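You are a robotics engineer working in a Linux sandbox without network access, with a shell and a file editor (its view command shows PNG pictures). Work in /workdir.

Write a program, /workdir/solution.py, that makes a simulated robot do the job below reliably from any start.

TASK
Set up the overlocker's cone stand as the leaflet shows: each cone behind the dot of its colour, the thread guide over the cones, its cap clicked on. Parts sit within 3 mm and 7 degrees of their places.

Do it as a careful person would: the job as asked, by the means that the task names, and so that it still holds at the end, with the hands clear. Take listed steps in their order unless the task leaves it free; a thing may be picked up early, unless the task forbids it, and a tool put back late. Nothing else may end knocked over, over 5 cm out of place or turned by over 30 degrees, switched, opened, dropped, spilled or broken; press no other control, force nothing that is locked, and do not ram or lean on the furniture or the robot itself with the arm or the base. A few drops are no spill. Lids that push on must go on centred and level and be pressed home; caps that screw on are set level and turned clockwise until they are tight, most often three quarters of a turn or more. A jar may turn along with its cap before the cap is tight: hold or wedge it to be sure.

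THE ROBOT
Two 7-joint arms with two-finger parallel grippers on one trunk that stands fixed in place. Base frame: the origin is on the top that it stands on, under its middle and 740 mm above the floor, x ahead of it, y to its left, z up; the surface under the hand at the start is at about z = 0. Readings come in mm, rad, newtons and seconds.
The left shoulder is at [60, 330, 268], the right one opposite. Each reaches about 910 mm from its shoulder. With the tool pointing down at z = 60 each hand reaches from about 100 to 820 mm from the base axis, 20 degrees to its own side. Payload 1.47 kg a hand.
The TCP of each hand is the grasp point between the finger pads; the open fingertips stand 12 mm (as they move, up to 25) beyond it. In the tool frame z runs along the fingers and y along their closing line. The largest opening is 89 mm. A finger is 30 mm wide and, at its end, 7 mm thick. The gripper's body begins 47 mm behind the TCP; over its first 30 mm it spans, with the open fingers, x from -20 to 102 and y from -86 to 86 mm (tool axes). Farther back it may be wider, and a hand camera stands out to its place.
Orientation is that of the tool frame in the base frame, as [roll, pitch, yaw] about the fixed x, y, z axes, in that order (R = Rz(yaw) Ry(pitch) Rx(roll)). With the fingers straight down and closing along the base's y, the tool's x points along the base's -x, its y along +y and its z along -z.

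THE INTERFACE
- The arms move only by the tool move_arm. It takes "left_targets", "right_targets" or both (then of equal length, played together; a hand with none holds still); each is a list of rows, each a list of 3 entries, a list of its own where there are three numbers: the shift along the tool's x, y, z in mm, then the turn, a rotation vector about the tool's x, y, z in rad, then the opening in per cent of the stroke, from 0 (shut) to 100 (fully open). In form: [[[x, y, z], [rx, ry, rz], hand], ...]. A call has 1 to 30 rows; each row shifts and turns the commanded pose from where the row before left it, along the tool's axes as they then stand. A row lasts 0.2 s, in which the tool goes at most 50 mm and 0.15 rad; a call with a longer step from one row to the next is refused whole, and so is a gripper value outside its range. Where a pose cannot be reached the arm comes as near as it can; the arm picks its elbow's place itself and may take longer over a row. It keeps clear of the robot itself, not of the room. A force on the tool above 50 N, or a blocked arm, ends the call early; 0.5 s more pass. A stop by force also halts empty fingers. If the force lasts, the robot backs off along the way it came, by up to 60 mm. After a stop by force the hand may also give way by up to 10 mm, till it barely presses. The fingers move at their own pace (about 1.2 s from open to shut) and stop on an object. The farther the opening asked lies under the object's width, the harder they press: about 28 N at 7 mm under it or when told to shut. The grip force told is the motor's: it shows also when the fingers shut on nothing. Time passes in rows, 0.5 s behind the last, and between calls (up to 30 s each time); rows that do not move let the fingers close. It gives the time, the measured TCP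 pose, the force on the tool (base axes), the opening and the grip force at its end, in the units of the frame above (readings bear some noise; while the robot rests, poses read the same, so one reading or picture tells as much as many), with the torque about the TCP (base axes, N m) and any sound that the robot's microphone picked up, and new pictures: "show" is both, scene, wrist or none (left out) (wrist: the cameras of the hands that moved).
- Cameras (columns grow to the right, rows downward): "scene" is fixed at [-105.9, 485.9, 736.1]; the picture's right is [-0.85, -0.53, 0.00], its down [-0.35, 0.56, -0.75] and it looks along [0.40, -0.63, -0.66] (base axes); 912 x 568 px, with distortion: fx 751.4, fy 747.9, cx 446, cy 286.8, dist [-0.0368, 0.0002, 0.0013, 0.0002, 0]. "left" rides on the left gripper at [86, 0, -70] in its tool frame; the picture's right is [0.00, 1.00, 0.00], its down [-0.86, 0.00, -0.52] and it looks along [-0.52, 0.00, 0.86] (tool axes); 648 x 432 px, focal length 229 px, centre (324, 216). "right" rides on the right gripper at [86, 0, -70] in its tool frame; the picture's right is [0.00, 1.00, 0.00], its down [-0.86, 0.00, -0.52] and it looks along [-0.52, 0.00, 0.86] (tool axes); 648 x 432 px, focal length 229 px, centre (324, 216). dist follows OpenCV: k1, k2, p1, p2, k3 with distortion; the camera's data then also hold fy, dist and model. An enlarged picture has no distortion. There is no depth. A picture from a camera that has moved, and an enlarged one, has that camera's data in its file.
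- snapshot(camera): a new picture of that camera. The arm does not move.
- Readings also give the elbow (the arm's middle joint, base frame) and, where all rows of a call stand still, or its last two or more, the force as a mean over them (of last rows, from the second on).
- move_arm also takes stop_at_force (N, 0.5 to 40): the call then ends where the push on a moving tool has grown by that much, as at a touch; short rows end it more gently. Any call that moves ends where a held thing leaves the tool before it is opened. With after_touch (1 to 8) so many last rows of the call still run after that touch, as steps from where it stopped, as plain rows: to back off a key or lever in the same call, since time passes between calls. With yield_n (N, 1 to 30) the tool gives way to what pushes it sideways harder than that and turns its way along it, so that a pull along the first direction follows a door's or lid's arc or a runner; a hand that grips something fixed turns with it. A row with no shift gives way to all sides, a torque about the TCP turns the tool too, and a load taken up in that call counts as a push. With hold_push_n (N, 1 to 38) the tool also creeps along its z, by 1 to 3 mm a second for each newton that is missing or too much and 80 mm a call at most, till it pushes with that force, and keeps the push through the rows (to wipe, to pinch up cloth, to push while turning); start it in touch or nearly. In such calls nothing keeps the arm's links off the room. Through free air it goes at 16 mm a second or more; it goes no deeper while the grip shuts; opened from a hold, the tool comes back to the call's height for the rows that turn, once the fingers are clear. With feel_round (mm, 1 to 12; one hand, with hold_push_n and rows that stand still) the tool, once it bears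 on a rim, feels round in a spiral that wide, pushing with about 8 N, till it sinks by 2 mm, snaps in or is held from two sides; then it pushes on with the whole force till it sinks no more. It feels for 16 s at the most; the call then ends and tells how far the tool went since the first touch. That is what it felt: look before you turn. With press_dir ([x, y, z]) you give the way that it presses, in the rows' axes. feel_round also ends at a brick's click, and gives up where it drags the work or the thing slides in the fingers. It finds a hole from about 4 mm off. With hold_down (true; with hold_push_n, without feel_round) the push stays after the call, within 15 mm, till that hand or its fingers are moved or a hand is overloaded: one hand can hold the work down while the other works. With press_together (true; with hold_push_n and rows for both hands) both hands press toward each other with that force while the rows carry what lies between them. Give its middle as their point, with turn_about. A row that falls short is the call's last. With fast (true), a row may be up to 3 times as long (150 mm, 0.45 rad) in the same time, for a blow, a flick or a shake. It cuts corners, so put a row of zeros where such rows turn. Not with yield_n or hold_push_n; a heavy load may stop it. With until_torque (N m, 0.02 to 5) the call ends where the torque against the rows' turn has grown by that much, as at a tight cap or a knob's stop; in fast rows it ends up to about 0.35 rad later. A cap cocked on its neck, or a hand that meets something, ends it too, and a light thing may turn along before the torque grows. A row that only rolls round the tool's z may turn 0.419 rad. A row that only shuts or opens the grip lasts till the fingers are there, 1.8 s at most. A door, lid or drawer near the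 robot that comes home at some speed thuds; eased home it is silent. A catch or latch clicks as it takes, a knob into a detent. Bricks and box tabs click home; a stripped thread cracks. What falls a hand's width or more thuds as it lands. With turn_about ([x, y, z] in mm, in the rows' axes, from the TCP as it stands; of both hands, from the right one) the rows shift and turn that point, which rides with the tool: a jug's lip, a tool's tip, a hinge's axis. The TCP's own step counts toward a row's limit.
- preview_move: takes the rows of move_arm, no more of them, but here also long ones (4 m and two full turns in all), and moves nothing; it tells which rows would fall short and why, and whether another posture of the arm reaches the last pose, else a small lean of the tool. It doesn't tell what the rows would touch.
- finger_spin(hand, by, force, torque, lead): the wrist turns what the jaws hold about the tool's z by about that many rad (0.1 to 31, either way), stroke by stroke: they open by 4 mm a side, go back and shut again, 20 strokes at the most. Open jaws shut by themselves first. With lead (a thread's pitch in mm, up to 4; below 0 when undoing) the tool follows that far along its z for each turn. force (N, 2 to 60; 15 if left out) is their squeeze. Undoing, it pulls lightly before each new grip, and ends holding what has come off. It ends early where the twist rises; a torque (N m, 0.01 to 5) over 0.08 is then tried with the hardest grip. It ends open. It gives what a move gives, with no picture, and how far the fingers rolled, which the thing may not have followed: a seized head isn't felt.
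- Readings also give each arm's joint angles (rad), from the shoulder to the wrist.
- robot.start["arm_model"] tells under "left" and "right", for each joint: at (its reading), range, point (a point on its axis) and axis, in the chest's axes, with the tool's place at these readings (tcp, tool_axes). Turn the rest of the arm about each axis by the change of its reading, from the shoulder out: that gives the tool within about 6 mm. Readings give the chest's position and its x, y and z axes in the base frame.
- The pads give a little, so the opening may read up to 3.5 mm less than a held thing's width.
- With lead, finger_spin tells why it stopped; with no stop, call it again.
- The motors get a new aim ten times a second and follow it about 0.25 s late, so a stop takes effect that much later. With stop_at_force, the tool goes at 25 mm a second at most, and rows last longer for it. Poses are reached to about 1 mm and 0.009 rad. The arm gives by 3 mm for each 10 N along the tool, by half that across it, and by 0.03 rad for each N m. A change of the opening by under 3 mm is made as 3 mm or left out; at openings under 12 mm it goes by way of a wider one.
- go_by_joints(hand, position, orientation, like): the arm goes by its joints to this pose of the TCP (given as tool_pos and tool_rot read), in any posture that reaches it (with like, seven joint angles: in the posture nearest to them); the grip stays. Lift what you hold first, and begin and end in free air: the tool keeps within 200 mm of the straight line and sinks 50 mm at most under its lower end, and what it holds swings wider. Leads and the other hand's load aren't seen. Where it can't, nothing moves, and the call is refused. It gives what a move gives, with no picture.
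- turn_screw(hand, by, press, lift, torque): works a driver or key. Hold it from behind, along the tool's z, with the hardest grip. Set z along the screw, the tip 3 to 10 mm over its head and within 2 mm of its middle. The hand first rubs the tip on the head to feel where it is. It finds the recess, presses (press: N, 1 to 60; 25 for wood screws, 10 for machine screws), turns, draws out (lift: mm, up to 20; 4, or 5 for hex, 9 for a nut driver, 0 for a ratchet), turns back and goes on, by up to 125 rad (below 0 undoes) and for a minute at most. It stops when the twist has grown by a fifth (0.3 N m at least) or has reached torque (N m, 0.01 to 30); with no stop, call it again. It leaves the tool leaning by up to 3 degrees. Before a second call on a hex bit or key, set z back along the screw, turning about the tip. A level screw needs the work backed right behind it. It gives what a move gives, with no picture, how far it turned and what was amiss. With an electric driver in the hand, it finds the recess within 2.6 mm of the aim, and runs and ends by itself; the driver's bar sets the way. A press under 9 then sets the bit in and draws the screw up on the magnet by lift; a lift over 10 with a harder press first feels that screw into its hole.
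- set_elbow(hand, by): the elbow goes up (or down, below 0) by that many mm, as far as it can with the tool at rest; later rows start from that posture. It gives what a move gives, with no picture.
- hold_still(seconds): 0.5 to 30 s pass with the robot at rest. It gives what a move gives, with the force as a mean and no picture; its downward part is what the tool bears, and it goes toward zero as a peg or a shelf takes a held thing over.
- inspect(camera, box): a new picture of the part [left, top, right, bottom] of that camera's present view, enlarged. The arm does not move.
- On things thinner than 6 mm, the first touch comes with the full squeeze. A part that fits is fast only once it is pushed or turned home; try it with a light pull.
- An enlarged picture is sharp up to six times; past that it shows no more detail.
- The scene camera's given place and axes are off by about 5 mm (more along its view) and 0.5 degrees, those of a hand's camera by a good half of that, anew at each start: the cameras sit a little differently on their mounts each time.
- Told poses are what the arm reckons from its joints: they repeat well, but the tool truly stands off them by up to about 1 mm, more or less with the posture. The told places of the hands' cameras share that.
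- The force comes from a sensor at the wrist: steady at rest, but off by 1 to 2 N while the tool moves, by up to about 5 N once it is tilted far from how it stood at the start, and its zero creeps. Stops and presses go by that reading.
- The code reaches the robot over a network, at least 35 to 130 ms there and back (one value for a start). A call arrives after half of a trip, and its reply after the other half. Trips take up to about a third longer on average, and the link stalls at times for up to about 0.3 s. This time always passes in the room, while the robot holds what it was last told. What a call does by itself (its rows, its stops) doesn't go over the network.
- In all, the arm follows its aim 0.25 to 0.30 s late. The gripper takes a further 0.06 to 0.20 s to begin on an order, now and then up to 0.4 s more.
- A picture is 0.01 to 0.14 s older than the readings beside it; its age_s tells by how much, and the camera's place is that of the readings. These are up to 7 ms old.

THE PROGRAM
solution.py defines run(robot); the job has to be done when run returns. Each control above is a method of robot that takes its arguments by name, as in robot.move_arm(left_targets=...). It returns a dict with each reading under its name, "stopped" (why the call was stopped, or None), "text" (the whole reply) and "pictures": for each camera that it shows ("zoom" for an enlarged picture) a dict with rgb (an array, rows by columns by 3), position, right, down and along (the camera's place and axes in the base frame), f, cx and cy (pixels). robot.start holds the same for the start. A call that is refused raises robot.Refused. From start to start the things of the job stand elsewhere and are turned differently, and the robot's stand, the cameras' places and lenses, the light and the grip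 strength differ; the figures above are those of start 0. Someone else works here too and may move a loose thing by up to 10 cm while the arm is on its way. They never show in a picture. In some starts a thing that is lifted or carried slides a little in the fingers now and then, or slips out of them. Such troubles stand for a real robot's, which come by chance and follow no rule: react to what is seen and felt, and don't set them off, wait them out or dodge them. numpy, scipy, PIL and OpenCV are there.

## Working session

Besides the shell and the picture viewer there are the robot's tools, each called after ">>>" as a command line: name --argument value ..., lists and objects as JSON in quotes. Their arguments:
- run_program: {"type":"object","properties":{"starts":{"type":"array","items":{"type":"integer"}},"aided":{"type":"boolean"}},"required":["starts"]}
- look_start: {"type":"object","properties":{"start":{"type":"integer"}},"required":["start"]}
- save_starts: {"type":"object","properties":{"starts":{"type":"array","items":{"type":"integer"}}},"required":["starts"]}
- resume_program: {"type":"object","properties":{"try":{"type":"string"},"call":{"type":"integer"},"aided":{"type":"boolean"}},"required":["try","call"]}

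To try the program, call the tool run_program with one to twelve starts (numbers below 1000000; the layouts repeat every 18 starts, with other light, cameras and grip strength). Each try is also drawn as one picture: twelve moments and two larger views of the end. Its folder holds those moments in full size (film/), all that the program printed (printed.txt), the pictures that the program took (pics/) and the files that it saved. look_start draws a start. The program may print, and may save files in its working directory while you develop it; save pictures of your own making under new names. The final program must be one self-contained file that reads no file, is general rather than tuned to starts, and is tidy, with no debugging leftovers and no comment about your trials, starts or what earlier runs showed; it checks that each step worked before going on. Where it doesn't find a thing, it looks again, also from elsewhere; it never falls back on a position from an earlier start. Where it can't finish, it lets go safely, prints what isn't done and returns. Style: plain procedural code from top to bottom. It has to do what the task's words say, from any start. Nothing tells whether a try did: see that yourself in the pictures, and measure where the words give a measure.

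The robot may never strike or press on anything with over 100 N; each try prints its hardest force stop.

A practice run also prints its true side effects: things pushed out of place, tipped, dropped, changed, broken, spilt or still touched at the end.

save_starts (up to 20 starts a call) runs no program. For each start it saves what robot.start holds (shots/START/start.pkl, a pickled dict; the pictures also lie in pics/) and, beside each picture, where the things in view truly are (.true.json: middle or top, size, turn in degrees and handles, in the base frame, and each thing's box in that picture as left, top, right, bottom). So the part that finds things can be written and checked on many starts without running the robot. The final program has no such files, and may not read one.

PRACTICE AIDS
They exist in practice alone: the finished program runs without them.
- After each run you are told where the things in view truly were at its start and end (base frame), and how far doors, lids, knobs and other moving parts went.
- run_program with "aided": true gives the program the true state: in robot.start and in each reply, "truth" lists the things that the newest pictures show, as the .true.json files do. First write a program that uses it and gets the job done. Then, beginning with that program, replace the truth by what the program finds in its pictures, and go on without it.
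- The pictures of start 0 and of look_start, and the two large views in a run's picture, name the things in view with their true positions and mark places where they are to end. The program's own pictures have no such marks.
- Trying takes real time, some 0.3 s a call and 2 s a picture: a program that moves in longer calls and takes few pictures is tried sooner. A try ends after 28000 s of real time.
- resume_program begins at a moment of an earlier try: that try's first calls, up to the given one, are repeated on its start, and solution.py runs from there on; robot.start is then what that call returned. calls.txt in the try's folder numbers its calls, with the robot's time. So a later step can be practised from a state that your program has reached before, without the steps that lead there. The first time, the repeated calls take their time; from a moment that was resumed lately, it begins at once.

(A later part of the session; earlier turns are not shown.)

>>> run_program --starts '[127,128,130,132,134,136,139,141]' --aided true

```text
start 127: the program ran to its end; ended at 537 s after 337 calls; force stops 0; side effects: cs pin3 on the floor; picture: runs/031_start127/film.png
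truly, at the start (base frame, mm): spool pin middle [182.0, 173.0, 59.0], turned -90.0 degrees; felt cushion middle [170.0, -639.0, 12.0], turned 140.0 degrees; cone holder middle [282.0, -415.0, 28.0], turned -90.0 degrees; yellow overlock cone middle [372.0, 45.0, 65.0], turned -90.0 degrees; spool pin middle [182.0, 121.0, 59.0], turned -90.0 degrees; felt cushion middle [190.0, -503.0, 14.0], turned -90.0 degrees; cone holder middle [276.0, -621.0, 28.0], turned -75.0 degrees; green overlock cone middle [272.0, 145.0, 65.0], turned -90.0 degrees; spool pin middle [182.0, 69.0, 59.0], turned -90.0 degrees; cone holder middle [390.0, -382.0, 28.0], turned -23.0 degrees; blue overlock cone middle [383.0, 143.0, 65.0], turned -63.0 degrees; spool pin middle [182.0, 17.0, 59.0], turned -90.0 degrees; felt cushion middle [314.0, -515.0, 14.0], turned 109.0 degrees; cone holder middle [414.0, -514.0, 28.0], turned -49.0 degrees; red overlock cone middle [272.0, 45.0, 65.0], turned -90.0 degrees; thick mast middle [357.0, -35.0, 92.0], turned -90.0 degrees
truly, at the end (base frame, mm): spool pin middle [182.0, 173.0, 59.0], turned -90.0 degrees; felt cushion middle [170.0, -639.0, 12.0], turned 140.0 degrees; cone holder middle [282.0, -415.0, 28.0], turned -90.0 degrees; yellow overlock cone middle [372.0, 45.0, 65.0], turned -90.0 degrees; spool pin middle [207.0, -238.0, 63.0], turned 120.0 degrees; felt cushion middle [190.0, -503.0, 14.0], turned -90.0 degrees; cone holder middle [276.0, -621.0, 28.0], turned -75.0 degrees; green overlock cone middle [272.0, 145.0, 65.0], turned -90.0 degrees; spool pin middle [207.0, -314.0, 63.0], turned 60.0 degrees; felt cushion middle [11.0, -532.0, 5.0], turned 82.0 degrees; cone holder middle [390.0, -382.0, 28.0], turned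 -23.0 degrees; blue overlock cone middle [383.0, 143.0, 65.0], turned -63.0 degrees; spool pin middle [-363.0, -289.0, -736.0], turned 140.0 degrees; felt cushion middle [314.0, -515.0, 14.0], turned 109.0 degrees; cone holder middle [414.0, -514.0, 28.0], turned -49.0 degrees; red overlock cone middle [272.0, 45.0, 65.0], turned -90.0 degrees

start 128: the program ran to its end; ended at 1441 s after 917 calls; force stops 0; side effects: none; picture: runs/031_start128/film.png
truly, at the start (base frame, mm): spool pin middle [232.0, 323.0, 59.0], turned -90.0 degrees; cone holder middle [332.0, -265.0, 28.0], turned -90.0 degrees; yellow overlock cone middle [422.0, 195.0, 65.0], turned -90.0 degrees; spool pin middle [232.0, 271.0, 59.0], turned -90.0 degrees; cone holder middle [347.0, -450.0, 28.0], turned 148.0 degrees; green overlock cone middle [307.0, 289.0, 65.0], turned -173.0 degrees; spool pin middle [232.0, 219.0, 59.0], turned -90.0 degrees; felt cushion middle [260.0, -462.0, 14.0], turned 77.0 degrees; cone holder middle [401.0, -283.0, 28.0], turned -123.0 degrees; blue overlock cone middle [422.0, 295.0, 65.0], turned -90.0 degrees; spool pin middle [232.0, 167.0, 59.0], turned -90.0 degrees; felt cushion middle [332.0, -353.0, 14.0], turned -90.0 degrees; cone holder middle [468.0, -299.0, 28.0], turned 89.0 degrees; red overlock cone middle [322.0, 195.0, 65.0], turned -90.0 degrees; thick mast middle [407.0, 115.0, 92.0], turned -90.0 degrees; thin mast middle [357.0, -205.0, 66.0], turned -90.0 degrees
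truly, at the end (base frame, mm): spool pin middle [257.0, -12.0, 63.0], turned -130.0 degrees; felt cushion middle [258.0, -87.0, 36.0], turned 68.0 degrees; cone holder middle [332.0, -265.0, 28.0], turned -90.0 degrees; yellow overlock cone middle [422.0, 195.0, 65.0], turned -90.0 degrees; spool pin middle [257.0, 64.0, 63.0], turned 160.0 degrees; felt cushion middle [257.0, -164.0, 36.0], turned -155.0 degrees; cone holder middle [347.0, -450.0, 28.0], turned 148.0 degrees; green overlock cone middle [307.0, 289.0, 65.0], turned -173.0 degrees; spool pin middle [257.0, -88.0, 63.0], turned -110.0 degrees; felt cushion middle [257.0, -12.0, 36.0], turned -153.0 degrees; cone holder middle [401.0, -283.0, 28.0], turned -123.0 degrees; blue overlock cone middle [422.0, 295.0, 65.0], turned -90.0 degrees; spool pin middle [257.0, -164.0, 63.0], turned 2.0 degrees; felt cushion middle [256.0, 64.0, 36.0], turned 119.0 degrees; cone holder middle [468.0, -299.0, 28.0], turned 89.0 degrees; red overlock cone middle [322.0, 195.0, 65.0], turned -90.0 degrees

start 130: the program ran to its end; ended at 453 s after 307 calls; force stops 0; side effects: cs pin2 on the floor; picture: runs/031_start130/film.png
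truly, at the start (base frame, mm): spool pin middle [232.0, 173.0, 59.0], turned -90.0 degrees; felt cushion middle [235.0, -445.0, 14.0], turned 105.0 degrees; cone holder middle [329.0, -436.0, 28.0], turned 113.0 degrees; yellow overlock cone middle [422.0, 45.0, 65.0], turned -90.0 degrees; spool pin middle [232.0, 121.0, 59.0], turned -90.0 degrees; cone holder middle [371.0, -597.0, 28.0], turned -26.0 degrees; green overlock cone middle [322.0, 145.0, 65.0], turned -90.0 degrees; spool pin middle [232.0, 69.0, 59.0], turned -90.0 degrees; felt cushion middle [251.0, -528.0, 14.0], turned -153.0 degrees; cone holder middle [406.0, -438.0, 28.0], turned -163.0 degrees; blue overlock cone middle [422.0, 145.0, 65.0], turned -90.0 degrees; spool pin middle [232.0, 17.0, 59.0], turned -90.0 degrees; felt cushion middle [346.0, -510.0, 14.0], turned 15.0 degrees; cone holder middle [484.0, -617.0, 25.0], turned -88.0 degrees; red overlock cone middle [322.0, 45.0, 65.0], turned -90.0 degrees; thick mast middle [407.0, -35.0, 92.0], turned -90.0 degrees
truly, at the end (base frame, mm): spool pin middle [257.0, -162.0, 63.0], turned -171.0 degrees; felt cushion middle [235.0, -445.0, 14.0], turned 106.0 degrees; cone holder middle [329.0, -436.0, 28.0], turned 113.0 degrees; yellow overlock cone middle [422.0, 45.0, 65.0], turned -90.0 degrees; spool pin middle [257.0, -238.0, 63.0], turned -120.0 degrees; felt cushion middle [109.0, -513.0, 5.0], turned -170.0 degrees; green overlock cone middle [322.0, 145.0, 65.0], turned -90.0 degrees; felt cushion middle [251.0, -528.0, 14.0], turned -153.0 degrees; cone holder middle [406.0, -438.0, 28.0], turned -163.0 degrees; blue overlock cone middle [422.0, 145.0, 65.0], turned -90.0 degrees; spool pin middle [257.0, -314.0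, 63.0], turned -120.0 degrees; felt cushion middle [346.0, -510.0, 14.0], turned 15.0 degrees; cone holder middle [484.0, -617.0, 25.0], turned -88.0 degrees; red overlock cone middle [322.0, 45.0, 65.0], turned -90.0 degrees; thick mast middle [407.0, -35.0, 92.0], turned -90.0 degrees; thin mast middle [357.0, -355.0, 66.0], turned -90.0 degrees

start 132: the program ran to its end; ended at 856 s after 573 calls; force stops 0; side effects: none; picture: runs/031_start132/film.png
truly, at the start (base frame, mm): spool pin middle [232.0, 373.0, 59.0], turned -90.0 degrees; felt cushion middle [111.0, -203.0, 5.0], turned -23.0 degrees; cone holder middle [377.0, -218.0, 28.0], turned 78.0 degrees; yellow overlock cone middle [422.0, 245.0, 65.0], turned -90.0 degrees; spool pin middle [232.0, 321.0, 59.0], turned -90.0 degrees; felt cushion middle [240.0, -303.0, 14.0], turned -90.0 degrees; cone holder middle [350.0, -329.0, 28.0], turned -143.0 degrees; green overlock cone middle [322.0, 345.0, 65.0], turned -90.0 degrees; spool pin middle [232.0, 269.0, 59.0], turned -90.0 degrees; felt cushion middle [272.0, -425.0, 14.0], turned -118.0 degrees; cone holder middle [441.0, -209.0, 28.0], turned -94.0 degrees; blue overlock cone middle [436.0, 333.0, 65.0], turned 115.0 degrees; spool pin middle [232.0, 217.0, 59.0], turned -90.0 degrees; felt cushion middle [479.0, -372.0, 12.0], turned 89.0 degrees; cone holder middle [424.0, -303.0, 28.0], turned -90.0 degrees; red overlock cone middle [322.0, 245.0, 65.0], turned -90.0 degrees
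truly, at the end (base frame, mm): spool pin middle [257.0, -38.0, 63.0], turned -131.0 degrees; felt cushion middle [257.0, -115.0, 36.0], turned -134.0 degrees; cone holder middle [377.0, -218.0, 28.0], turned 78.0 degrees; yellow overlock cone middle [422.0, 245.0, 65.0], turned -90.0 degrees; spool pin middle [257.0, 38.0, 63.0], turned 140.0 degrees; felt cushion middle [258.0, -38.0, 36.0], turned -115.0 degrees; cone holder middle [350.0, -329.0, 28.0], turned -143.0 degrees; green overlock cone middle [322.0, 345.0, 65.0], turned -90.0 degrees; spool pin middle [257.0, 114.0, 63.0], turned 160.0 degrees; felt cushion middle [256.0, 39.0, 36.0], turned -49.0 degrees; cone holder middle [441.0, -209.0, 28.0], turned -94.0 degrees; blue overlock cone middle [436.0, 333.0, 65.0], turned 116.0 degrees; spool pin middle [257.0, -114.0, 63.0], turned -150.0 degrees; felt cushion middle [256.0, 114.0, 36.0], turned -151.0 degrees; cone holder middle [424.0, -303.0, 28.0], turned -90.0 degrees; red overlock cone middle [322.0, 245.0, 65.0], turned -90.0 degrees

start 134: the program ran to its end; ended at 446 s after 287 calls; force stops 0; side effects: none; picture: runs/031_start134/film.png
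truly, at the start (base frame, mm): spool pin middle [232.0, 173.0, 59.0], turned -90.0 degrees; felt cushion middle [212.0, -398.0, 14.0], turned 100.0 degrees; cone holder middle [332.0, -415.0, 28.0], turned -90.0 degrees; yellow overlock cone middle [426.0, 68.0, 65.0], turned 77.0 degrees; spool pin middle [232.0, 121.0, 59.0], turned -90.0 degrees; felt cushion middle [210.0, -503.0, 14.0], turned -120.0 degrees; cone holder middle [348.0, -584.0, 28.0], turned 98.0 degrees; green overlock cone middle [322.0, 145.0, 65.0], turned -90.0 degrees; spool pin middle [232.0, 69.0, 59.0], turned -90.0 degrees; cone holder middle [417.0, -378.0, 28.0], turned -61.0 degrees; blue overlock cone middle [422.0, 145.0, 65.0], turned -90.0 degrees; spool pin middle [232.0, 17.0, 59.0], turned -90.0 degrees; felt cushion middle [327.0, -489.0, 14.0], turned 48.0 degrees; cone holder middle [487.0, -519.0, 24.0], turned -23.0 degrees; red overlock cone middle [322.0, 45.0, 65.0], turned -90.0 degrees; thick mast middle [407.0, -35.0, 92.0], turned -90.0 degrees
truly, at the end (base frame, mm): spool pin middle [308.0, 92.0, 13.0], turned -105.0 degrees; felt cushion middle [212.0, -398.0, 14.0], turned 100.0 degrees; cone holder middle [332.0, -415.0, 28.0], turned -90.0 degrees; yellow overlock cone middle [426.0, 68.0, 65.0], turned 77.0 degrees; spool pin middle [257.0, -162.0, 63.0], turned -111.0 degrees; felt cushion middle [210.0, -503.0, 14.0], turned -120.0 degrees; cone holder middle [348.0, -584.0, 28.0], turned 98.0 degrees; green overlock cone middle [322.0, 145.0, 65.0], turned -90.0 degrees; spool pin middle [257.0, -238.0, 63.0], turned 120.0 degrees; felt cushion middle [15.0, -567.0, 5.0], turned -146.0 degrees; cone holder middle [417.0, -378.0, 28.0], turned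 -61.0 degrees; blue overlock cone middle [422.0, 145.0, 65.0], turned -90.0 degrees; spool pin middle [257.0, -314.0, 63.0], turned -120.0 degrees; felt cushion middle [327.0, -489.0, 14.0], turned 48.0 degrees; cone holder middle [487.0, -519.0, 24.0], turned -23.0 degrees; red overlock cone middle [322.0, 45.0, 65.0], turned -90.0 degrees

start 136: the program ran to its end; ended at 992 s after 652 calls; force stops 0; side effects: none; picture: runs/031_start136/film.png
truly, at the start (base frame, mm): spool pin middle [232.0, 173.0, 59.0], turned -90.0 degrees; felt cushion middle [205.0, -431.0, 14.0], turned 176.0 degrees; cone holder middle [332.0, -415.0, 28.0], turned -90.0 degrees; yellow overlock cone middle [422.0, 45.0, 65.0], turned -90.0 degrees; spool pin middle [232.0, 121.0, 59.0], turned -90.0 degrees; felt cushion middle [136.0, -597.0, 5.0], turned -119.0 degrees; cone holder middle [486.0, -595.0, 25.0], turned -20.0 degrees; green overlock cone middle [331.0, 144.0, 65.0], turned 0.0 degrees; spool pin middle [232.0, 69.0, 59.0], turned -90.0 degrees; cone holder middle [410.0, -436.0, 28.0], turned -64.0 degrees; blue overlock cone middle [407.0, 121.0, 65.0], turned 178.0 degrees; spool pin middle [232.0, 17.0, 59.0], turned -90.0 degrees; felt cushion middle [336.0, -640.0, 12.0], turned -145.0 degrees; cone holder middle [326.0, -490.0, 28.0], turned 168.0 degrees; red overlock cone middle [322.0, 45.0, 65.0], turned -90.0 degrees; thick mast middle [407.0, -35.0, 92.0], turned -90.0 degrees
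truly, at the end (base frame, mm): spool pin middle [257.0, -162.0, 63.0], turned 10.0 degrees; felt cushion middle [257.0, -238.0, 36.0], turned 157.0 degrees; cone holder middle [332.0, -415.0, 28.0], turned -90.0 degrees; yellow overlock cone middle [422.0, 45.0, 65.0], turned -90.0 degrees; spool pin middle [257.0, -238.0, 63.0], turned -112.0 degrees; felt cushion middle [257.0, -86.0, 36.0], turned -135.0 degrees; cone holder middle [486.0, -595.0, 25.0], turned -20.0 degrees; green overlock cone middle [331.0, 144.0, 65.0], turned 0.0 degrees; spool pin middle [257.0, -86.0, 63.0], turned 164.0 degrees; felt cushion middle [258.0, -162.0, 36.0], turned -143.0 degrees; cone holder middle [410.0, -436.0, 28.0], turned -64.0 degrees; blue overlock cone middle [407.0, 121.0, 65.0], turned 178.0 degrees; spool pin middle [257.0, -314.0, 63.0], turned -120.0 degrees; felt cushion middle [257.0, -314.0, 36.0], turned -73.0 degrees; cone holder middle [326.0, -490.0, 28.0], turned 168.0 degrees; red overlock cone middle [322.0, 45.0, 65.0], turned -90.0 degrees

start 139: the program ran to its end; ended at 506 s after 337 calls; force stops 0; side effects: none; picture: runs/031_start139/film.png
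truly, at the start (base frame, mm): spool pin middle [232.0, 173.0, 59.0], turned -90.0 degrees; cone holder middle [419.0, -374.0, 28.0], turned -5.0 degrees; yellow overlock cone middle [406.0, 39.0, 65.0], turned 3.0 degrees; spool pin middle [232.0, 121.0, 59.0], turned -90.0 degrees; felt cushion middle [275.0, -583.0, 14.0], turned 19.0 degrees; cone holder middle [364.0, -598.0, 28.0], turned -86.0 degrees; green overlock cone middle [322.0, 145.0, 65.0], turned -90.0 degrees; spool pin middle [232.0, 69.0, 59.0], turned -90.0 degrees; cone holder middle [414.0, -433.0, 28.0], turned 90.0 degrees; blue overlock cone middle [422.0, 145.0, 65.0], turned -90.0 degrees; spool pin middle [232.0, 17.0, 59.0], turned -90.0 degrees; felt cushion middle [320.0, -479.0, 14.0], turned -157.0 degrees; cone holder middle [410.0, -532.0, 28.0], turned -162.0 degrees; red overlock cone middle [322.0, 45.0, 65.0], turned -90.0 degrees; thick mast middle [407.0, -35.0, 92.0], turned -90.0 degrees; thin mast middle [357.0, -355.0, 66.0], turned -90.0 degrees
truly, at the end (base frame, mm): spool pin middle [257.0, -162.0, 63.0], turned 12.0 degrees; felt cushion middle [101.0, -436.0, 5.0], turned 73.0 degrees; cone holder middle [419.0, -374.0, 28.0], turned -5.0 degrees; yellow overlock cone middle [406.0, 39.0, 65.0], turned 3.0 degrees; spool pin middle [257.0, -238.0, 63.0], turned -110.0 degrees; felt cushion middle [275.0, -583.0, 14.0], turned 19.0 degrees; cone holder middle [364.0, -598.0, 28.0], turned -86.0 degrees; green overlock cone middle [322.0, 145.0, 65.0], turned -90.0 degrees; spool pin middle [257.0, -314.0, 63.0], turned 127.0 degrees; felt cushion middle [119.0, -594.0, 5.0], turned 48.0 degrees; cone holder middle [414.0, -433.0, 28.0], turned 90.0 degrees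; blue overlock cone middle [422.0, 145.0, 65.0], turned -90.0 degrees; spool pin middle [274.0, -293.0, 35.0], turned 166.0 degrees; felt cushion middle [320.0, -479.0, 14.0], turned -157.0 degrees; cone holder middle [410.0, -532.0, 28.0], turned -162.0 degrees; red overlock cone middle [322.0, 45.0, 65.0], turned -90.0 degrees

start 141: the program ran to its end; ended at 979 s after 607 calls; force stops 0; side effects: none; picture: runs/031_start141/film.png
truly, at the start (base frame, mm): spool pin middle [232.0, 223.0, 59.0], turned -90.0 degrees; felt cushion middle [240.0, -365.0, 14.0], turned -90.0 degrees; cone holder middle [332.0, -365.0, 28.0], turned -90.0 degrees; yellow overlock cone middle [422.0, 95.0, 65.0], turned -90.0 degrees; spool pin middle [232.0, 171.0, 59.0], turned -90.0 degrees; felt cushion middle [272.0, -537.0, 14.0], turned 149.0 degrees; cone holder middle [360.0, -556.0, 28.0], turned 116.0 degrees; green overlock cone middle [322.0, 195.0, 65.0], turned -90.0 degrees; spool pin middle [232.0, 119.0, 59.0], turned -90.0 degrees; felt cushion middle [38.0, -473.0, 5.0], turned -108.0 degrees; cone holder middle [424.0, -365.0, 28.0], turned -90.0 degrees; blue overlock cone middle [402.0, 214.0, 65.0], turned -98.0 degrees; spool pin middle [232.0, 67.0, 59.0], turned -90.0 degrees; felt cushion middle [332.0, -453.0, 14.0], turned -90.0 degrees; cone holder middle [419.0, -472.0, 28.0], turned 53.0 degrees; red overlock cone middle [322.0, 95.0, 65.0], turned -90.0 degrees
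truly, at the end (base frame, mm): spool pin middle [257.0, -36.0, 63.0], turned -130.0 degrees; felt cushion middle [331.0, -208.0, 36.0], turned -89.0 degrees; cone holder middle [332.0, -365.0, 28.0], turned -90.0 degrees; yellow overlock cone middle [422.0, 95.0, 65.0], turned -90.0 degrees; spool pin middle [257.0, -112.0, 63.0], turned -90.0 degrees; felt cushion middle [257.0, -36.0, 36.0], turned -112.0 degrees; cone holder middle [360.0, -556.0, 28.0], turned 116.0 degrees; green overlock cone middle [322.0, 195.0, 65.0], turned -90.0 degrees; spool pin middle [257.0, -264.0, 63.0], turned 150.0 degrees; felt cushion middle [258.0, -188.0, 36.0], turned -7.0 degrees; cone holder middle [424.0, -365.0, 28.0], turned -90.0 degrees; blue overlock cone middle [402.0, 214.0, 65.0], turned -98.0 degrees; spool pin middle [257.0, -188.0, 63.0], turned 116.0 degrees; felt cushion middle [257.0, -112.0, 36.0], turned -78.0 degrees; cone holder middle [419.0, -472.0, 28.0], turned 53.0 degrees; red overlock cone middle [322.0, 95.0, 65.0], turned -90.0 degrees
```

```bash
cd /workdir && ls && wc -l src/*.py && cat dev/sum.sh dev/lg.sh build.sh
```

```text
__pycache__
build.sh
dev
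pics
runs
shots
solution.py
src
start0
tmp
  205 src/a_parts.py
  230 src/b_motion.py
  187 src/c1_fit.py
  317 src/c2_find.py
  280 src/c3_look.py
  205 src/d_plan.py
  340 src/e_job.py
   62 src/z_dev.py
   46 src/z_rec.py
 1872 total
#!/bin/bash
# sum.sh RUN : mishaps and endings per start
for d in /workdir/runs/$1_*; do echo "=== $(basename $d) $(grep -c '^ take' $d/log.txt) takes, last: $(grep '^==' $d/log.txt | tail -1)"
grep -v '^   #' $d/log.txt | grep -v 'REFUSED\|look_again\| take\|measure_seat\|measure_grip\|measure_loose.*True\|sits.*True\|^==\|get_bearings\|preview' | cut -c1-${2:-170} | uniq -c | awk '{ if ($1==1) $1=""; print }' | head -${3:-14}; done
#!/bin/bash
# lg.sh DIR FROM-PATTERN [lines] [width]
grep -v '^   #' /workdir/runs/$1/log.txt | sed -n "/$2/,\$p" | grep -v 'measure_seat\|measure_grip\|look_again \[[0-9]*s\] $\|REFUSED' | sed 's/ d \[[^]]*\] r \[[^]]*\]//; s/toollean/tl/; s/flip False //; s/flip True/FL/; s/  */ /g; s/measure_//' | cut -c1-${4:-190} | head -${3:-40}
#!/bin/bash
cd /workdir/src
MAIN="a_parts.py b_motion.py c1_fit.py c2_find.py c3_look.py d_plan.py e_job.py"
case $1 in
 dev) cat $MAIN z_rec.py z_dev.py > ../solution.py; [ -n "$2" ] && echo "$2" >> ../solution.py;;
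 final) cat $MAIN > ../solution.py;;
esac
python3 -m py_compile ../solution.py && wc -l ../solution.py
```

```bash
cd /workdir && cat src/a_parts.py src/b_motion.py
```

```text
"""Sets up the overlocker's cone stand in the order of its leaflet.

Every part goes through the same round: find it with a hand camera, measure it from close by,
take it, measure it in the fingers, measure its seat, ease it in by feel, and look at the result.
Lengths are in mm and angles in rad. A pose is a 4 x 4 matrix in the base frame; a part's own
frame has its origin in the middle of its foot and z along its axis.
"""
from itertools import permutations
from types import SimpleNamespace

import cv2
import numpy as np
from scipy.optimize import least_squares
from scipy.spatial import ConvexHull, KDTree
from scipy.spatial.transform import Rotation


class Mishap(Exception):
    """A move or a check went wrong; the step is taken up again from a fresh look."""


# ---------------------------------------------------------------- poses

def shift(x=0.0, y=0.0, z=0.0):
    pose = np.eye(4)
    pose[:3, 3] = x, y, z
    return pose


def turn(x=0.0, y=0.0, z=0.0):
    pose = np.eye(4)
    pose[:3, :3] = cv2.Rodrigues(np.array([x, y, z], float))[0]
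    return pose


def inverse(pose):
    return np.linalg.inv(pose)


def moved(pose, points):
    return np.asarray(points, float) @ pose[:3, :3].T + pose[:3, 3]


def unit(vector):
    return vector / (np.linalg.norm(vector, axis=-1, keepdims=True) + 1e-9)


def wrapped(angle):
    return (angle + np.pi) % (2 * np.pi) - np.pi


def apart(one, other):
    """The level distance between two poses."""
    return np.linalg.norm(one[:2, 3] - other[:2, 3])


def lean(pose):
    return np.arccos(np.clip(pose[2, 2], -1, 1))


def heading(pose):
    return np.arctan2(-pose[0, 1], pose[1, 1])


# ---------------------------------------------------------------- the parts

def disc(radius, z, x=0.0, y=0.0):
    angles = np.linspace(0, 2 * np.pi, 40, endpoint=False)
    return np.c_[x + radius * np.cos(angles), y + radius * np.sin(angles), np.full(40, z)]


def oblong(length, width, z, x=0.0, y=0.0):
    corners = np.array([[1, 1], [-1, 1], [-1, -1], [1, -1]]) * [length / 2, width / 2] + [x, y]
    return np.c_[corners, np.full(4, z)]


def turned(*profile):
    """A convex round body from (radius, height) pairs."""
    return [disc(radius, z) for radius, z in profile]


def block(length, width, bottom, top, x=0.0, y=0.0):
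    return [oblong(length, width, bottom, x, y), oblong(length, width, top, x, y)]


PLATE = 22.0                                # thickness of the stand's base plate
SLOTS = (-114.0, -38.0, 38.0, 114.0)        # the pins' places along the plate
DOT = -40.0                                 # from a pin to its coloured dot
SOCKET = 50.0                               # from the row of pins to the mast
RACK = (-78.0, -26.0, 26.0, 78.0)           # the pins' places along their rack
REST = 12.0                                 # the height of the rests that the guide comes on
DOUBTFUL = 0.45                             # a fit that scores less may be a shadow or a stain
COLOURS = ('red', 'blue', 'green', 'yellow')

# Each shape is a list of convex bodies from the bottom up, each with the edges on its end faces.
SHAPES = {
    'mat': [(block(278, 858, 0, 9), [oblong(278, 858, 9)])],
    'plate': [(block(86, 304, 0, PLATE, -7),
               [oblong(86, 304, PLATE, -7)] + [disc(radius, PLATE, x, y) for radius, x in ((4.3, 0), (7, DOT))
                                               for y in SLOTS]),
              (block(32, 36, 0, 40, 52), [oblong(32, 36, 40, 52), oblong(14.6, 14.6, 40, SOCKET)])],
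    'rack': [(block(30, 200, 0, 21), [oblong(30, 200, 21)] + [disc(4.4, 21, 0, y) for y in RACK])],
    'low block': [(block(28, 28, 0, 24), [oblong(28, 28, 24)])],
    'tall block': [(block(28, 28, 0, 30), [oblong(28, 28, 30)])],
    'rests': [(block(36, 10, 0, REST, x, y), []) for x, y in ((0, 0), (-50, 84), (-50, -84))],
    'pin': [(turned((2.8, 0), (3.95, 1.8), (3.95, 98.2), (2.8, 100)), [disc(2.8, 0), disc(2.8, 100)])],
    'felt': [(turned((26, 0), (26.9, 1), (26.9, 9), (26, 10)), [disc(26, 10), disc(5.9, 10)])],
    'holder': [(turned((21, 0), (16.9, 33.6), (13, 38)), [disc(21, 0), disc(6.5, 0), disc(13, 38), disc(4.45, 38)])],
    'cone': [(turned((26.4, 0), (28.9, 15.5), (20.8, 97.4), (17.4, 102)), []),
             (turned((12.9, 102), (11.75, 112)), [disc(11.75, 112), disc(8.6, 112)])],
    'thick mast': [([oblong(11.2, 11.2, 0)] + block(13.8, 13.8, 3, 136), []),
                   (block(17.5, 17.5, 136, 165), [oblong(17.5, 17.5, 165), oblong(10.6, 10.6, 165)])],
    'thin mast': [([oblong(7.2, 7.2, 0)] + block(9.8, 9.8, 3, 86), []),
                  (block(17.7, 17.7, 86, 89), [oblong(17.7, 17.7, 89)]),
                  (block(9.8, 9.8, 89, 101.5), [oblong(9.8, 9.8, 101.5)]),
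                  (turned((4, 101.5), (4, 111.4), (2.9, 114)), [disc(2.9, 114)])],
    'guide': [(block(14, 248, 0, 10, -50), [oblong(14, 248, 10, -50)]),
              (block(32, 14, 0, 10, -27), []),
              (block(22, 22, 0, 14), [oblong(22, 22, 14), oblong(10.4, 10.4, 14)])],
    'cap': [(turned((11.8, 0), (11.8, 17.5), (9.9, 20)), [disc(11.8, 0), disc(5.6, 0), disc(11.8, 17.5), disc(9.9, 20)])],
}

# How a part is handled. height: its length; sides: in how many ways it fits (0 if it is round);
# tips: where on it the fingertips go; width: what it measures there; waist and girth: the same when it
# is found lying; widest: the most that a good grip reads; wide or narrow, and squeeze: the openings
# before and in the grip; depth: how far it slides from the mouth of its seat to the bottom; short: how
# far above the bottom it is let go; gaps: from how high over the mouth it is lined up.
HANDLING = {
    'pin': SimpleNamespace(height=100, sides=0, tips=56, width=8, waist=30, girth=8, widest=11,
                           wide=30, narrow=15, squeeze=0, depth=18, short=0, gaps=[30]),
    'felt': SimpleNamespace(height=10, sides=0, tips=0.5, width=50, waist=0.5, girth=50, widest=56,
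                            wide=68, narrow=60, squeeze=49, depth=82, short=16, gaps=[55]),
    'holder': SimpleNamespace(height=38, sides=0, tips=14, width=38, waist=8, girth=38, widest=45,
                              wide=56, narrow=48, squeeze=0, depth=72, short=0, gaps=[50]),
    'cone': SimpleNamespace(height=112, sides=0, tips=76, width=46, waist=52, girth=49, widest=56,
                            wide=66, narrow=57, squeeze=0, depth=72, short=0, gaps=[85]),
    'thick mast': SimpleNamespace(height=165, sides=4, tips=137, width=18, waist=78, girth=14, widest=20.5,
                                  wide=40, narrow=24, squeeze=0, depth=31.7, short=0, gaps=[60, 15]),
    'thin mast': SimpleNamespace(height=114, sides=4, tips=92, width=10, waist=33, girth=14, widest=12.5,
                                 wide=32, narrow=18, squeeze=0, depth=27, short=0, gaps=[45, 9]),
    'guide': SimpleNamespace(height=14, sides=1, tips=2, width=22, waist=2, girth=22, widest=25,
                             wide=44, narrow=28, squeeze=0, depth=25, short=0, gaps=[45]),
    'cap': SimpleNamespace(height=20, sides=0, tips=5, width=24, waist=2, girth=23, widest=27,
                           wide=42, narrow=30, squeeze=0, depth=11, short=0, gaps=[35]),
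    'fingertips': SimpleNamespace(sides=0, width=0, wide=0, narrow=0),
}
STANDS_ALONE = ('felt', 'holder', 'cone', 'cap')
COMES_IN = {'pin': 'rack', 'thick mast': 'tall block', 'thin mast': 'low block', 'guide': 'rests'}
RESTS_ON = {'pin': 'plate', 'felt': 'pin', 'holder': 'pin', 'cone': 'plate',
            'thick mast': 'plate', 'thin mast': 'thick mast', 'guide': 'thin mast', 'cap': 'thin mast'}
FOOT = {'pin': 4, 'felt': 18, 'holder': 28, 'cone': 32,         # how high over the foot of what it rests on
        'thick mast': 8.3, 'thin mast': 138, 'guide': 89, 'cap': 103}
SAG = np.array([-6, 0, 0, 0, -0.1, 0])      # how the guide's weight leans it within the play of the masts


def thing(kind, pose, colour=None, score=0.0):
    return SimpleNamespace(kind=kind, pose=pose, colour=colour, score=score)


def middle(item):
    """The middle of a thing's main body."""
    return moved(item.pose, MIDDLES[item.kind])


def forget(job, item):
    job.things = [other for other in job.things if other is not item]


def like_things(job):
    """The loose parts of the kind that is wanted now."""
    return [item for item in job.things if (item.kind, item.colour) == job.wanted]


def seat_of(job, kind, slot):
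    """Where a part's foot belongs."""
    if RESTS_ON[kind] != 'plate':
        return job.fitted[RESTS_ON[kind], slot].pose @ shift(z=FOOT[kind])
    return job.plate.pose @ (shift(SOCKET, 0, FOOT[kind]) if kind == 'thick mast' else shift(0, SLOTS[slot], FOOT[kind]))


def along_edges(ring, spacing):
    """Points along a closed line, at most about `spacing` from each other."""
    sides = np.roll(ring, -1, axis=0) - ring
    counts = np.ceil(np.linalg.norm(sides, axis=1) / spacing).astype(int)
    side = np.repeat(np.arange(len(ring)), counts)
    share = (np.arange(len(side)) - (np.cumsum(counts) - counts)[side]) / counts[side]
    return ring[side] + share[:, None] * sides[side]


def skin(kind):
    """Points all over a shape's sides and wide round ends, for keeping clear of it."""
    points = []
    for rings, _ in SHAPES[kind]:
        points += [ring[::4] * [0.55, 0.55, 1] for ring in (rings[0], rings[-1]) if len(ring) > 4 and ring[0, 0] > 20]
        for low, high in zip(rings, rings[1:]):
            for ring in np.linspace(low, high, 2 + int((high[0, 2] - low[0, 2]) / 12)):
                points.append(along_edges(ring, 8) if len(ring) == 4 else ring[::2])
    return np.vstack(points)


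SKINS = {kind: skin(kind) for kind in SHAPES}
CORNERS = {kind: np.vstack([ring for rings, _ in shape for ring in rings]) for kind, shape in SHAPES.items()}
MIDDLES = {kind: (shape[0][0][0] + shape[0][0][-1]).mean(axis=0) / 2 for kind, shape in SHAPES.items()}


# ---------------------------------------------------------------- moving the arms

SHOULDERS = {'left': np.array([60.0, 330.0, 268.0]), 'right': np.array([60.0, -330.0, 268.0])}
FEET = {'left': (60.0, 330.0), 'right': (60.0, -330.0), 'trunk': (0.0, 0.0)}
OUTWARD = {'left': 1, 'right': -1}
OTHER = {'left': 'right', 'right': 'left'}
UPPER_ARM, FOREARM, WRIST_OFFSET, HAND_LENGTH = 297.7, 351.2, 76.0, 247.0
STROKE = 89.2
BULGES = np.array([[90, 0, -80], [0, 65, -40], [0, -65, -40], [-37, 0, -110]])      # camera, knuckles, back
DOWN = turn(y=np.pi)                        # fingers straight down, closing along the base's y


def fingertips(opening):
    """How far the fingertips stand beyond the TCP."""
    return np.sqrt(55 ** 2 - (opening / 2 - 8.2) ** 2) - 30


def bearing(hand, pose):
    return np.arctan2(pose[1, 3] - SHOULDERS[hand][1], pose[0, 3] - SHOULDERS[hand][0])


def radius(hand, pose):
    return np.linalg.norm(pose[:2, 3] - SHOULDERS[hand][:2])


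def around(hand, angle, distance, z, twist):
    """A downward tool pose given about the arm's own axis; twist 0 has the camera on the inside."""
    return shift(*SHOULDERS[hand][:2], z) @ turn(z=angle) @ shift(distance) @ turn(z=twist) @ DOWN


def posture(hand, tool, flipped):
    """The arm with its elbow up at this tool pose, or None if it is too near a limit there.

    With the wrist flipped over, the hand gets close to the arm's own base but less far out.
    """
    if np.linalg.norm(moved(tool, BULGES)[:, :2] - FEET[hand], axis=1).min() < 97:
        return None
    axis = tool[:3, 2]
    back = tool[:3, 3] - HAND_LENGTH * axis - SHOULDERS[hand]
    forearm = unit(back * [1, 1, 0])
    for _ in range(5):
        wrist = back + (1 if flipped else -1) * WRIST_OFFSET * unit(forearm - forearm @ axis * axis)
        span = np.linalg.norm(wrist)
        if not 172 < span < 632:
            return None
        q1 = np.arctan2(wrist[1], wrist[0])
        q2 = (np.arctan2(np.hypot(*wrist[:2]), wrist[2]) - 0.1773
              - np.arccos((UPPER_ARM ** 2 + span ** 2 - FOREARM ** 2) / (2 * UPPER_ARM * span)))
        q4 = np.arccos((span ** 2 - UPPER_ARM ** 2 - FOREARM ** 2) / (2 * UPPER_ARM * FOREARM)) + 0.4
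        frame = (turn(z=q1) @ turn(y=q2 + q4))[:3, :3]
        forearm = frame[:, 2]
    rest = frame.T @ tool[:3, :3] * [-1, -1, 1]
    mirror = -OUTWARD[hand]
    q5 = mirror * np.arctan2(rest[1, 2], rest[0, 2])
    q6 = np.arccos(np.clip(rest[2, 2], -1, 1))
    q7 = mirror * np.arctan2(rest[2, 1], -rest[2, 0])
    if flipped:
        if not -1.2 < q5 < 0.25 or q6 > 1.6:
            return None
        q5, q6, q7 = min(q5 + np.pi, 2.85), -q6, wrapped(q7 + np.pi)
    if abs(q7) > (2.75 if flipped else 2.85) or abs(q5) > 2.85 or not 0.15 < abs(q6) < 2.6 or abs(q1) > 2.6:
        return None
    return SimpleNamespace(angles=[mirror * q1, q2, 0, q4, q5, q6, q7], span=span,
                           wrist=wrist + SHOULDERS[hand], forearm=forearm)


def tool_pose(job, hand):
    pose = shift(*job.now[hand + '_tool_pos'])
    pose[:3, :3] = Rotation.from_euler('xyz', job.now[hand + '_tool_rot']).as_matrix()
    return pose


def command(job, hand, control, /, **arguments):
    """Runs one control that moves an arm, and returns why it stopped early ('' if it did not)."""
    job.now = control(**arguments)
    stopped = job.now['stopped'] or ''
    job.heard += ' ' + str(job.now.get('heard', ''))
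    job.aim[hand] = tool_pose(job, hand)
    if 'left the tool' in stopped and job.held:
        raise Mishap('it slipped out of the fingers')
    if 'out of reach' in job.now['text']:
        raise Mishap(f'the {hand} arm fell short')
    return stopped


def rows_to(job, hand, goal, step):
    """Equal rows that lead straight from the commanded pose to the goal."""
    start = job.aim[hand]
    way = start[:3, :3].T @ (goal[:3, 3] - start[:3, 3])
    spin = Rotation.from_matrix(start[:3, :3].T @ goal[:3, :3]).as_rotvec()
    count = 1 + int(max(np.linalg.norm(way) / step, np.linalg.norm(spin) / 0.14))
    return [[(turn(*spin * i / count)[:3, :3].T @ way / count).tolist(), (spin / count).tolist(),
             min(100.0, job.opening[hand] / STROKE * 100)] for i in range(count)]


def line(job, hand, goal, step=45, touch=None):
    """Moves straight to the goal. With `touch` (N) it ends at a contact, and then returns True."""
    start = job.aim[hand]
    rows = rows_to(job, hand, goal, step)
    guard = {'stop_at_force': touch} if touch else {}
    for first in range(0, len(rows), 30):
        stopped = command(job, hand, job.robot.move_arm, **{hand + '_targets': rows[first:first + 30]}, **guard)
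        if stopped and not touch:
            raise Mishap('the hand met something on its way')
        if stopped:
            if "row's line" in stopped:
                way = unit(goal[:3, 3] - start[:3, 3])
                reached = start[:3, 3] + way * ((job.aim[hand][:3, 3] - start[:3, 3]) @ way)
                job.aim[hand] = shift(*reached - goal[:3, 3]) @ goal
            return True
    if np.linalg.norm(job.aim[hand][:3, 3] - goal[:3, 3]) < 2.5:
        job.aim[hand] = goal
    return False


def in_reach(job, hand, goal):
    rows = rows_to(job, hand, goal, 45)
    return 'every row is in reach' in job.robot.preview_move(**{hand + '_targets': rows})['text']


def set_fingers(job, hand, opening):
    aim = job.aim[hand]
    job.opening[hand] = opening
    for _ in range(2):
        stopped = command(job, hand, job.robot.move_arm, **{hand + '_targets': rows_to(job, hand, job.aim[hand], 1)})
        if 'left the tool' not in stopped:
            break
    job.aim[hand] = aim


def press(job, hand, seat, force, seconds=1.2, **options):
    """Pushes down along a seat's axis."""
    rows = rows_to(job, hand, job.aim[hand], 1) * round(seconds / 0.2)
    way = -seat[:3, 2] @ job.aim[hand][:3, :3]
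    if way[2] < 0.98:
        options['press_dir'] = way.tolist()
    command(job, hand, job.robot.move_arm, **{hand + '_targets': rows}, hold_push_n=force, **options)


def arc(hand, start, goal, flipped, count):
    """Poses on the way round the arm's own axis, with the wrist rolling through its free range."""
    ends = []
    for pose in (start, goal):
        twist = heading(pose) - bearing(hand, pose)
        place = [bearing(hand, pose), radius(hand, pose), pose[2, 3], wrapped(twist) if flipped else twist % (2 * np.pi)]
        slant = inverse(around(hand, *place)) @ pose
        ends.append(np.r_[place, Rotation.from_matrix(slant[:3, :3]).as_rotvec()])
    return [around(hand, *place[:4]) @ turn(*place[4:]) for place in np.linspace(*ends, count + 1)[1:]]


def by_joints(job, hand, goal, flipped):
    """Goes to a pose by the joints, which also puts the elbow back up. Returns False if it cannot."""
    arm = posture(hand, goal, flipped)
    if arm is None:
        return False
    try:
        stopped = command(job, hand, job.robot.go_by_joints, hand=hand, position=goal[:3, 3].tolist(),
                          orientation=Rotation.from_matrix(goal[:3, :3]).as_euler('xyz').tolist(),
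                          like=[float(angle) for angle in arm.angles])
    except job.robot.Refused:
        return False
    if stopped:
        raise Mishap('the arm met something on its way')
    job.aim[hand] = goal
    return True


def leaning(hand, pose):
    """The pose leant sideways, which takes a flipped wrist off its limit."""
    angle = bearing(hand, pose)
    place = shift(*pose[:3, 3])
    return place @ turn(*0.2 * OUTWARD[hand] * np.array([np.cos(angle), np.sin(angle), 0])) @ inverse(place) @ pose


def swing(job, hand, goal, flipped):
    """Goes to a pose through free air: by the joints, or else in short legs, some of them by rows."""
    legs = 1 + int(abs(bearing(hand, goal) - bearing(hand, job.aim[hand])) / 1.4)
    if all(by_joints(job, hand, pose, flipped) for pose in arc(hand, job.aim[hand], goal, flipped, legs)):
        return
    way = arc(hand, job.aim[hand], goal, flipped, 3)
    if flipped and is_flipped(job, hand):
        way = [leaning(hand, pose) for pose in [job.aim[hand]] + way] + [goal]
    for pose in way:
        if not by_joints(job, hand, pose, flipped):
            if flipped == is_flipped(job, hand) and in_reach(job, hand, pose):
                line(job, hand, pose)
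            elif pose is way[-1]:
                raise Mishap(f'the {hand} arm cannot go there')


def is_flipped(job, hand):
    return job.now[hand + '_joint angles'][5] < 0


def raised(job, tool, hang=25.0):
    """The tool lifted till what hangs under it passes over everything."""
    return shift(z=job.tallest + 55 + hang - tool[2, 3]) @ tool


def rise(job, hand, hang=25.0):
    """Lifts the hand straight up, or aslant where the arm cannot."""
    high = raised(job, job.aim[hand], hang)
    if high[2, 3] > job.aim[hand][2, 3] + 5:
        outward = unit(high[:2, 3] - FEET[hand])
        goals = (shift(*size * outward) @ high for size in (0, 25, -25, 80, -80))
        line(job, hand, next((goal for goal in goals if in_reach(job, hand, goal)), high))


def sideways(job, hand):
    """The nearer of the two twists that suit the wrist both ways round."""
    twist = wrapped(heading(job.aim[hand]) - bearing(hand, job.aim[hand]))
    return np.pi / 2 if twist > 0 else -np.pi / 2


def park(job, hand):
    swing(job, hand, around(hand, 1.3 * OUTWARD[hand], 450, 330, sideways(job, hand)), is_flipped(job, hand))


def travel(job, hand, goal, flipped):
    """Brings a raised hand to another raised pose, after the other arm has made way."""
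    for other in job.at_work - {hand}:
        park(job, other)
    job.at_work = {hand}
    if flipped != is_flipped(job, hand):
        open_air = around(hand, np.clip(bearing(hand, goal), -0.7, 0.7), 330, 370, sideways(job, hand))
        swing(job, hand, open_air, not flipped)
        swing(job, hand, open_air, flipped)
    swing(job, hand, goal, flipped)
```

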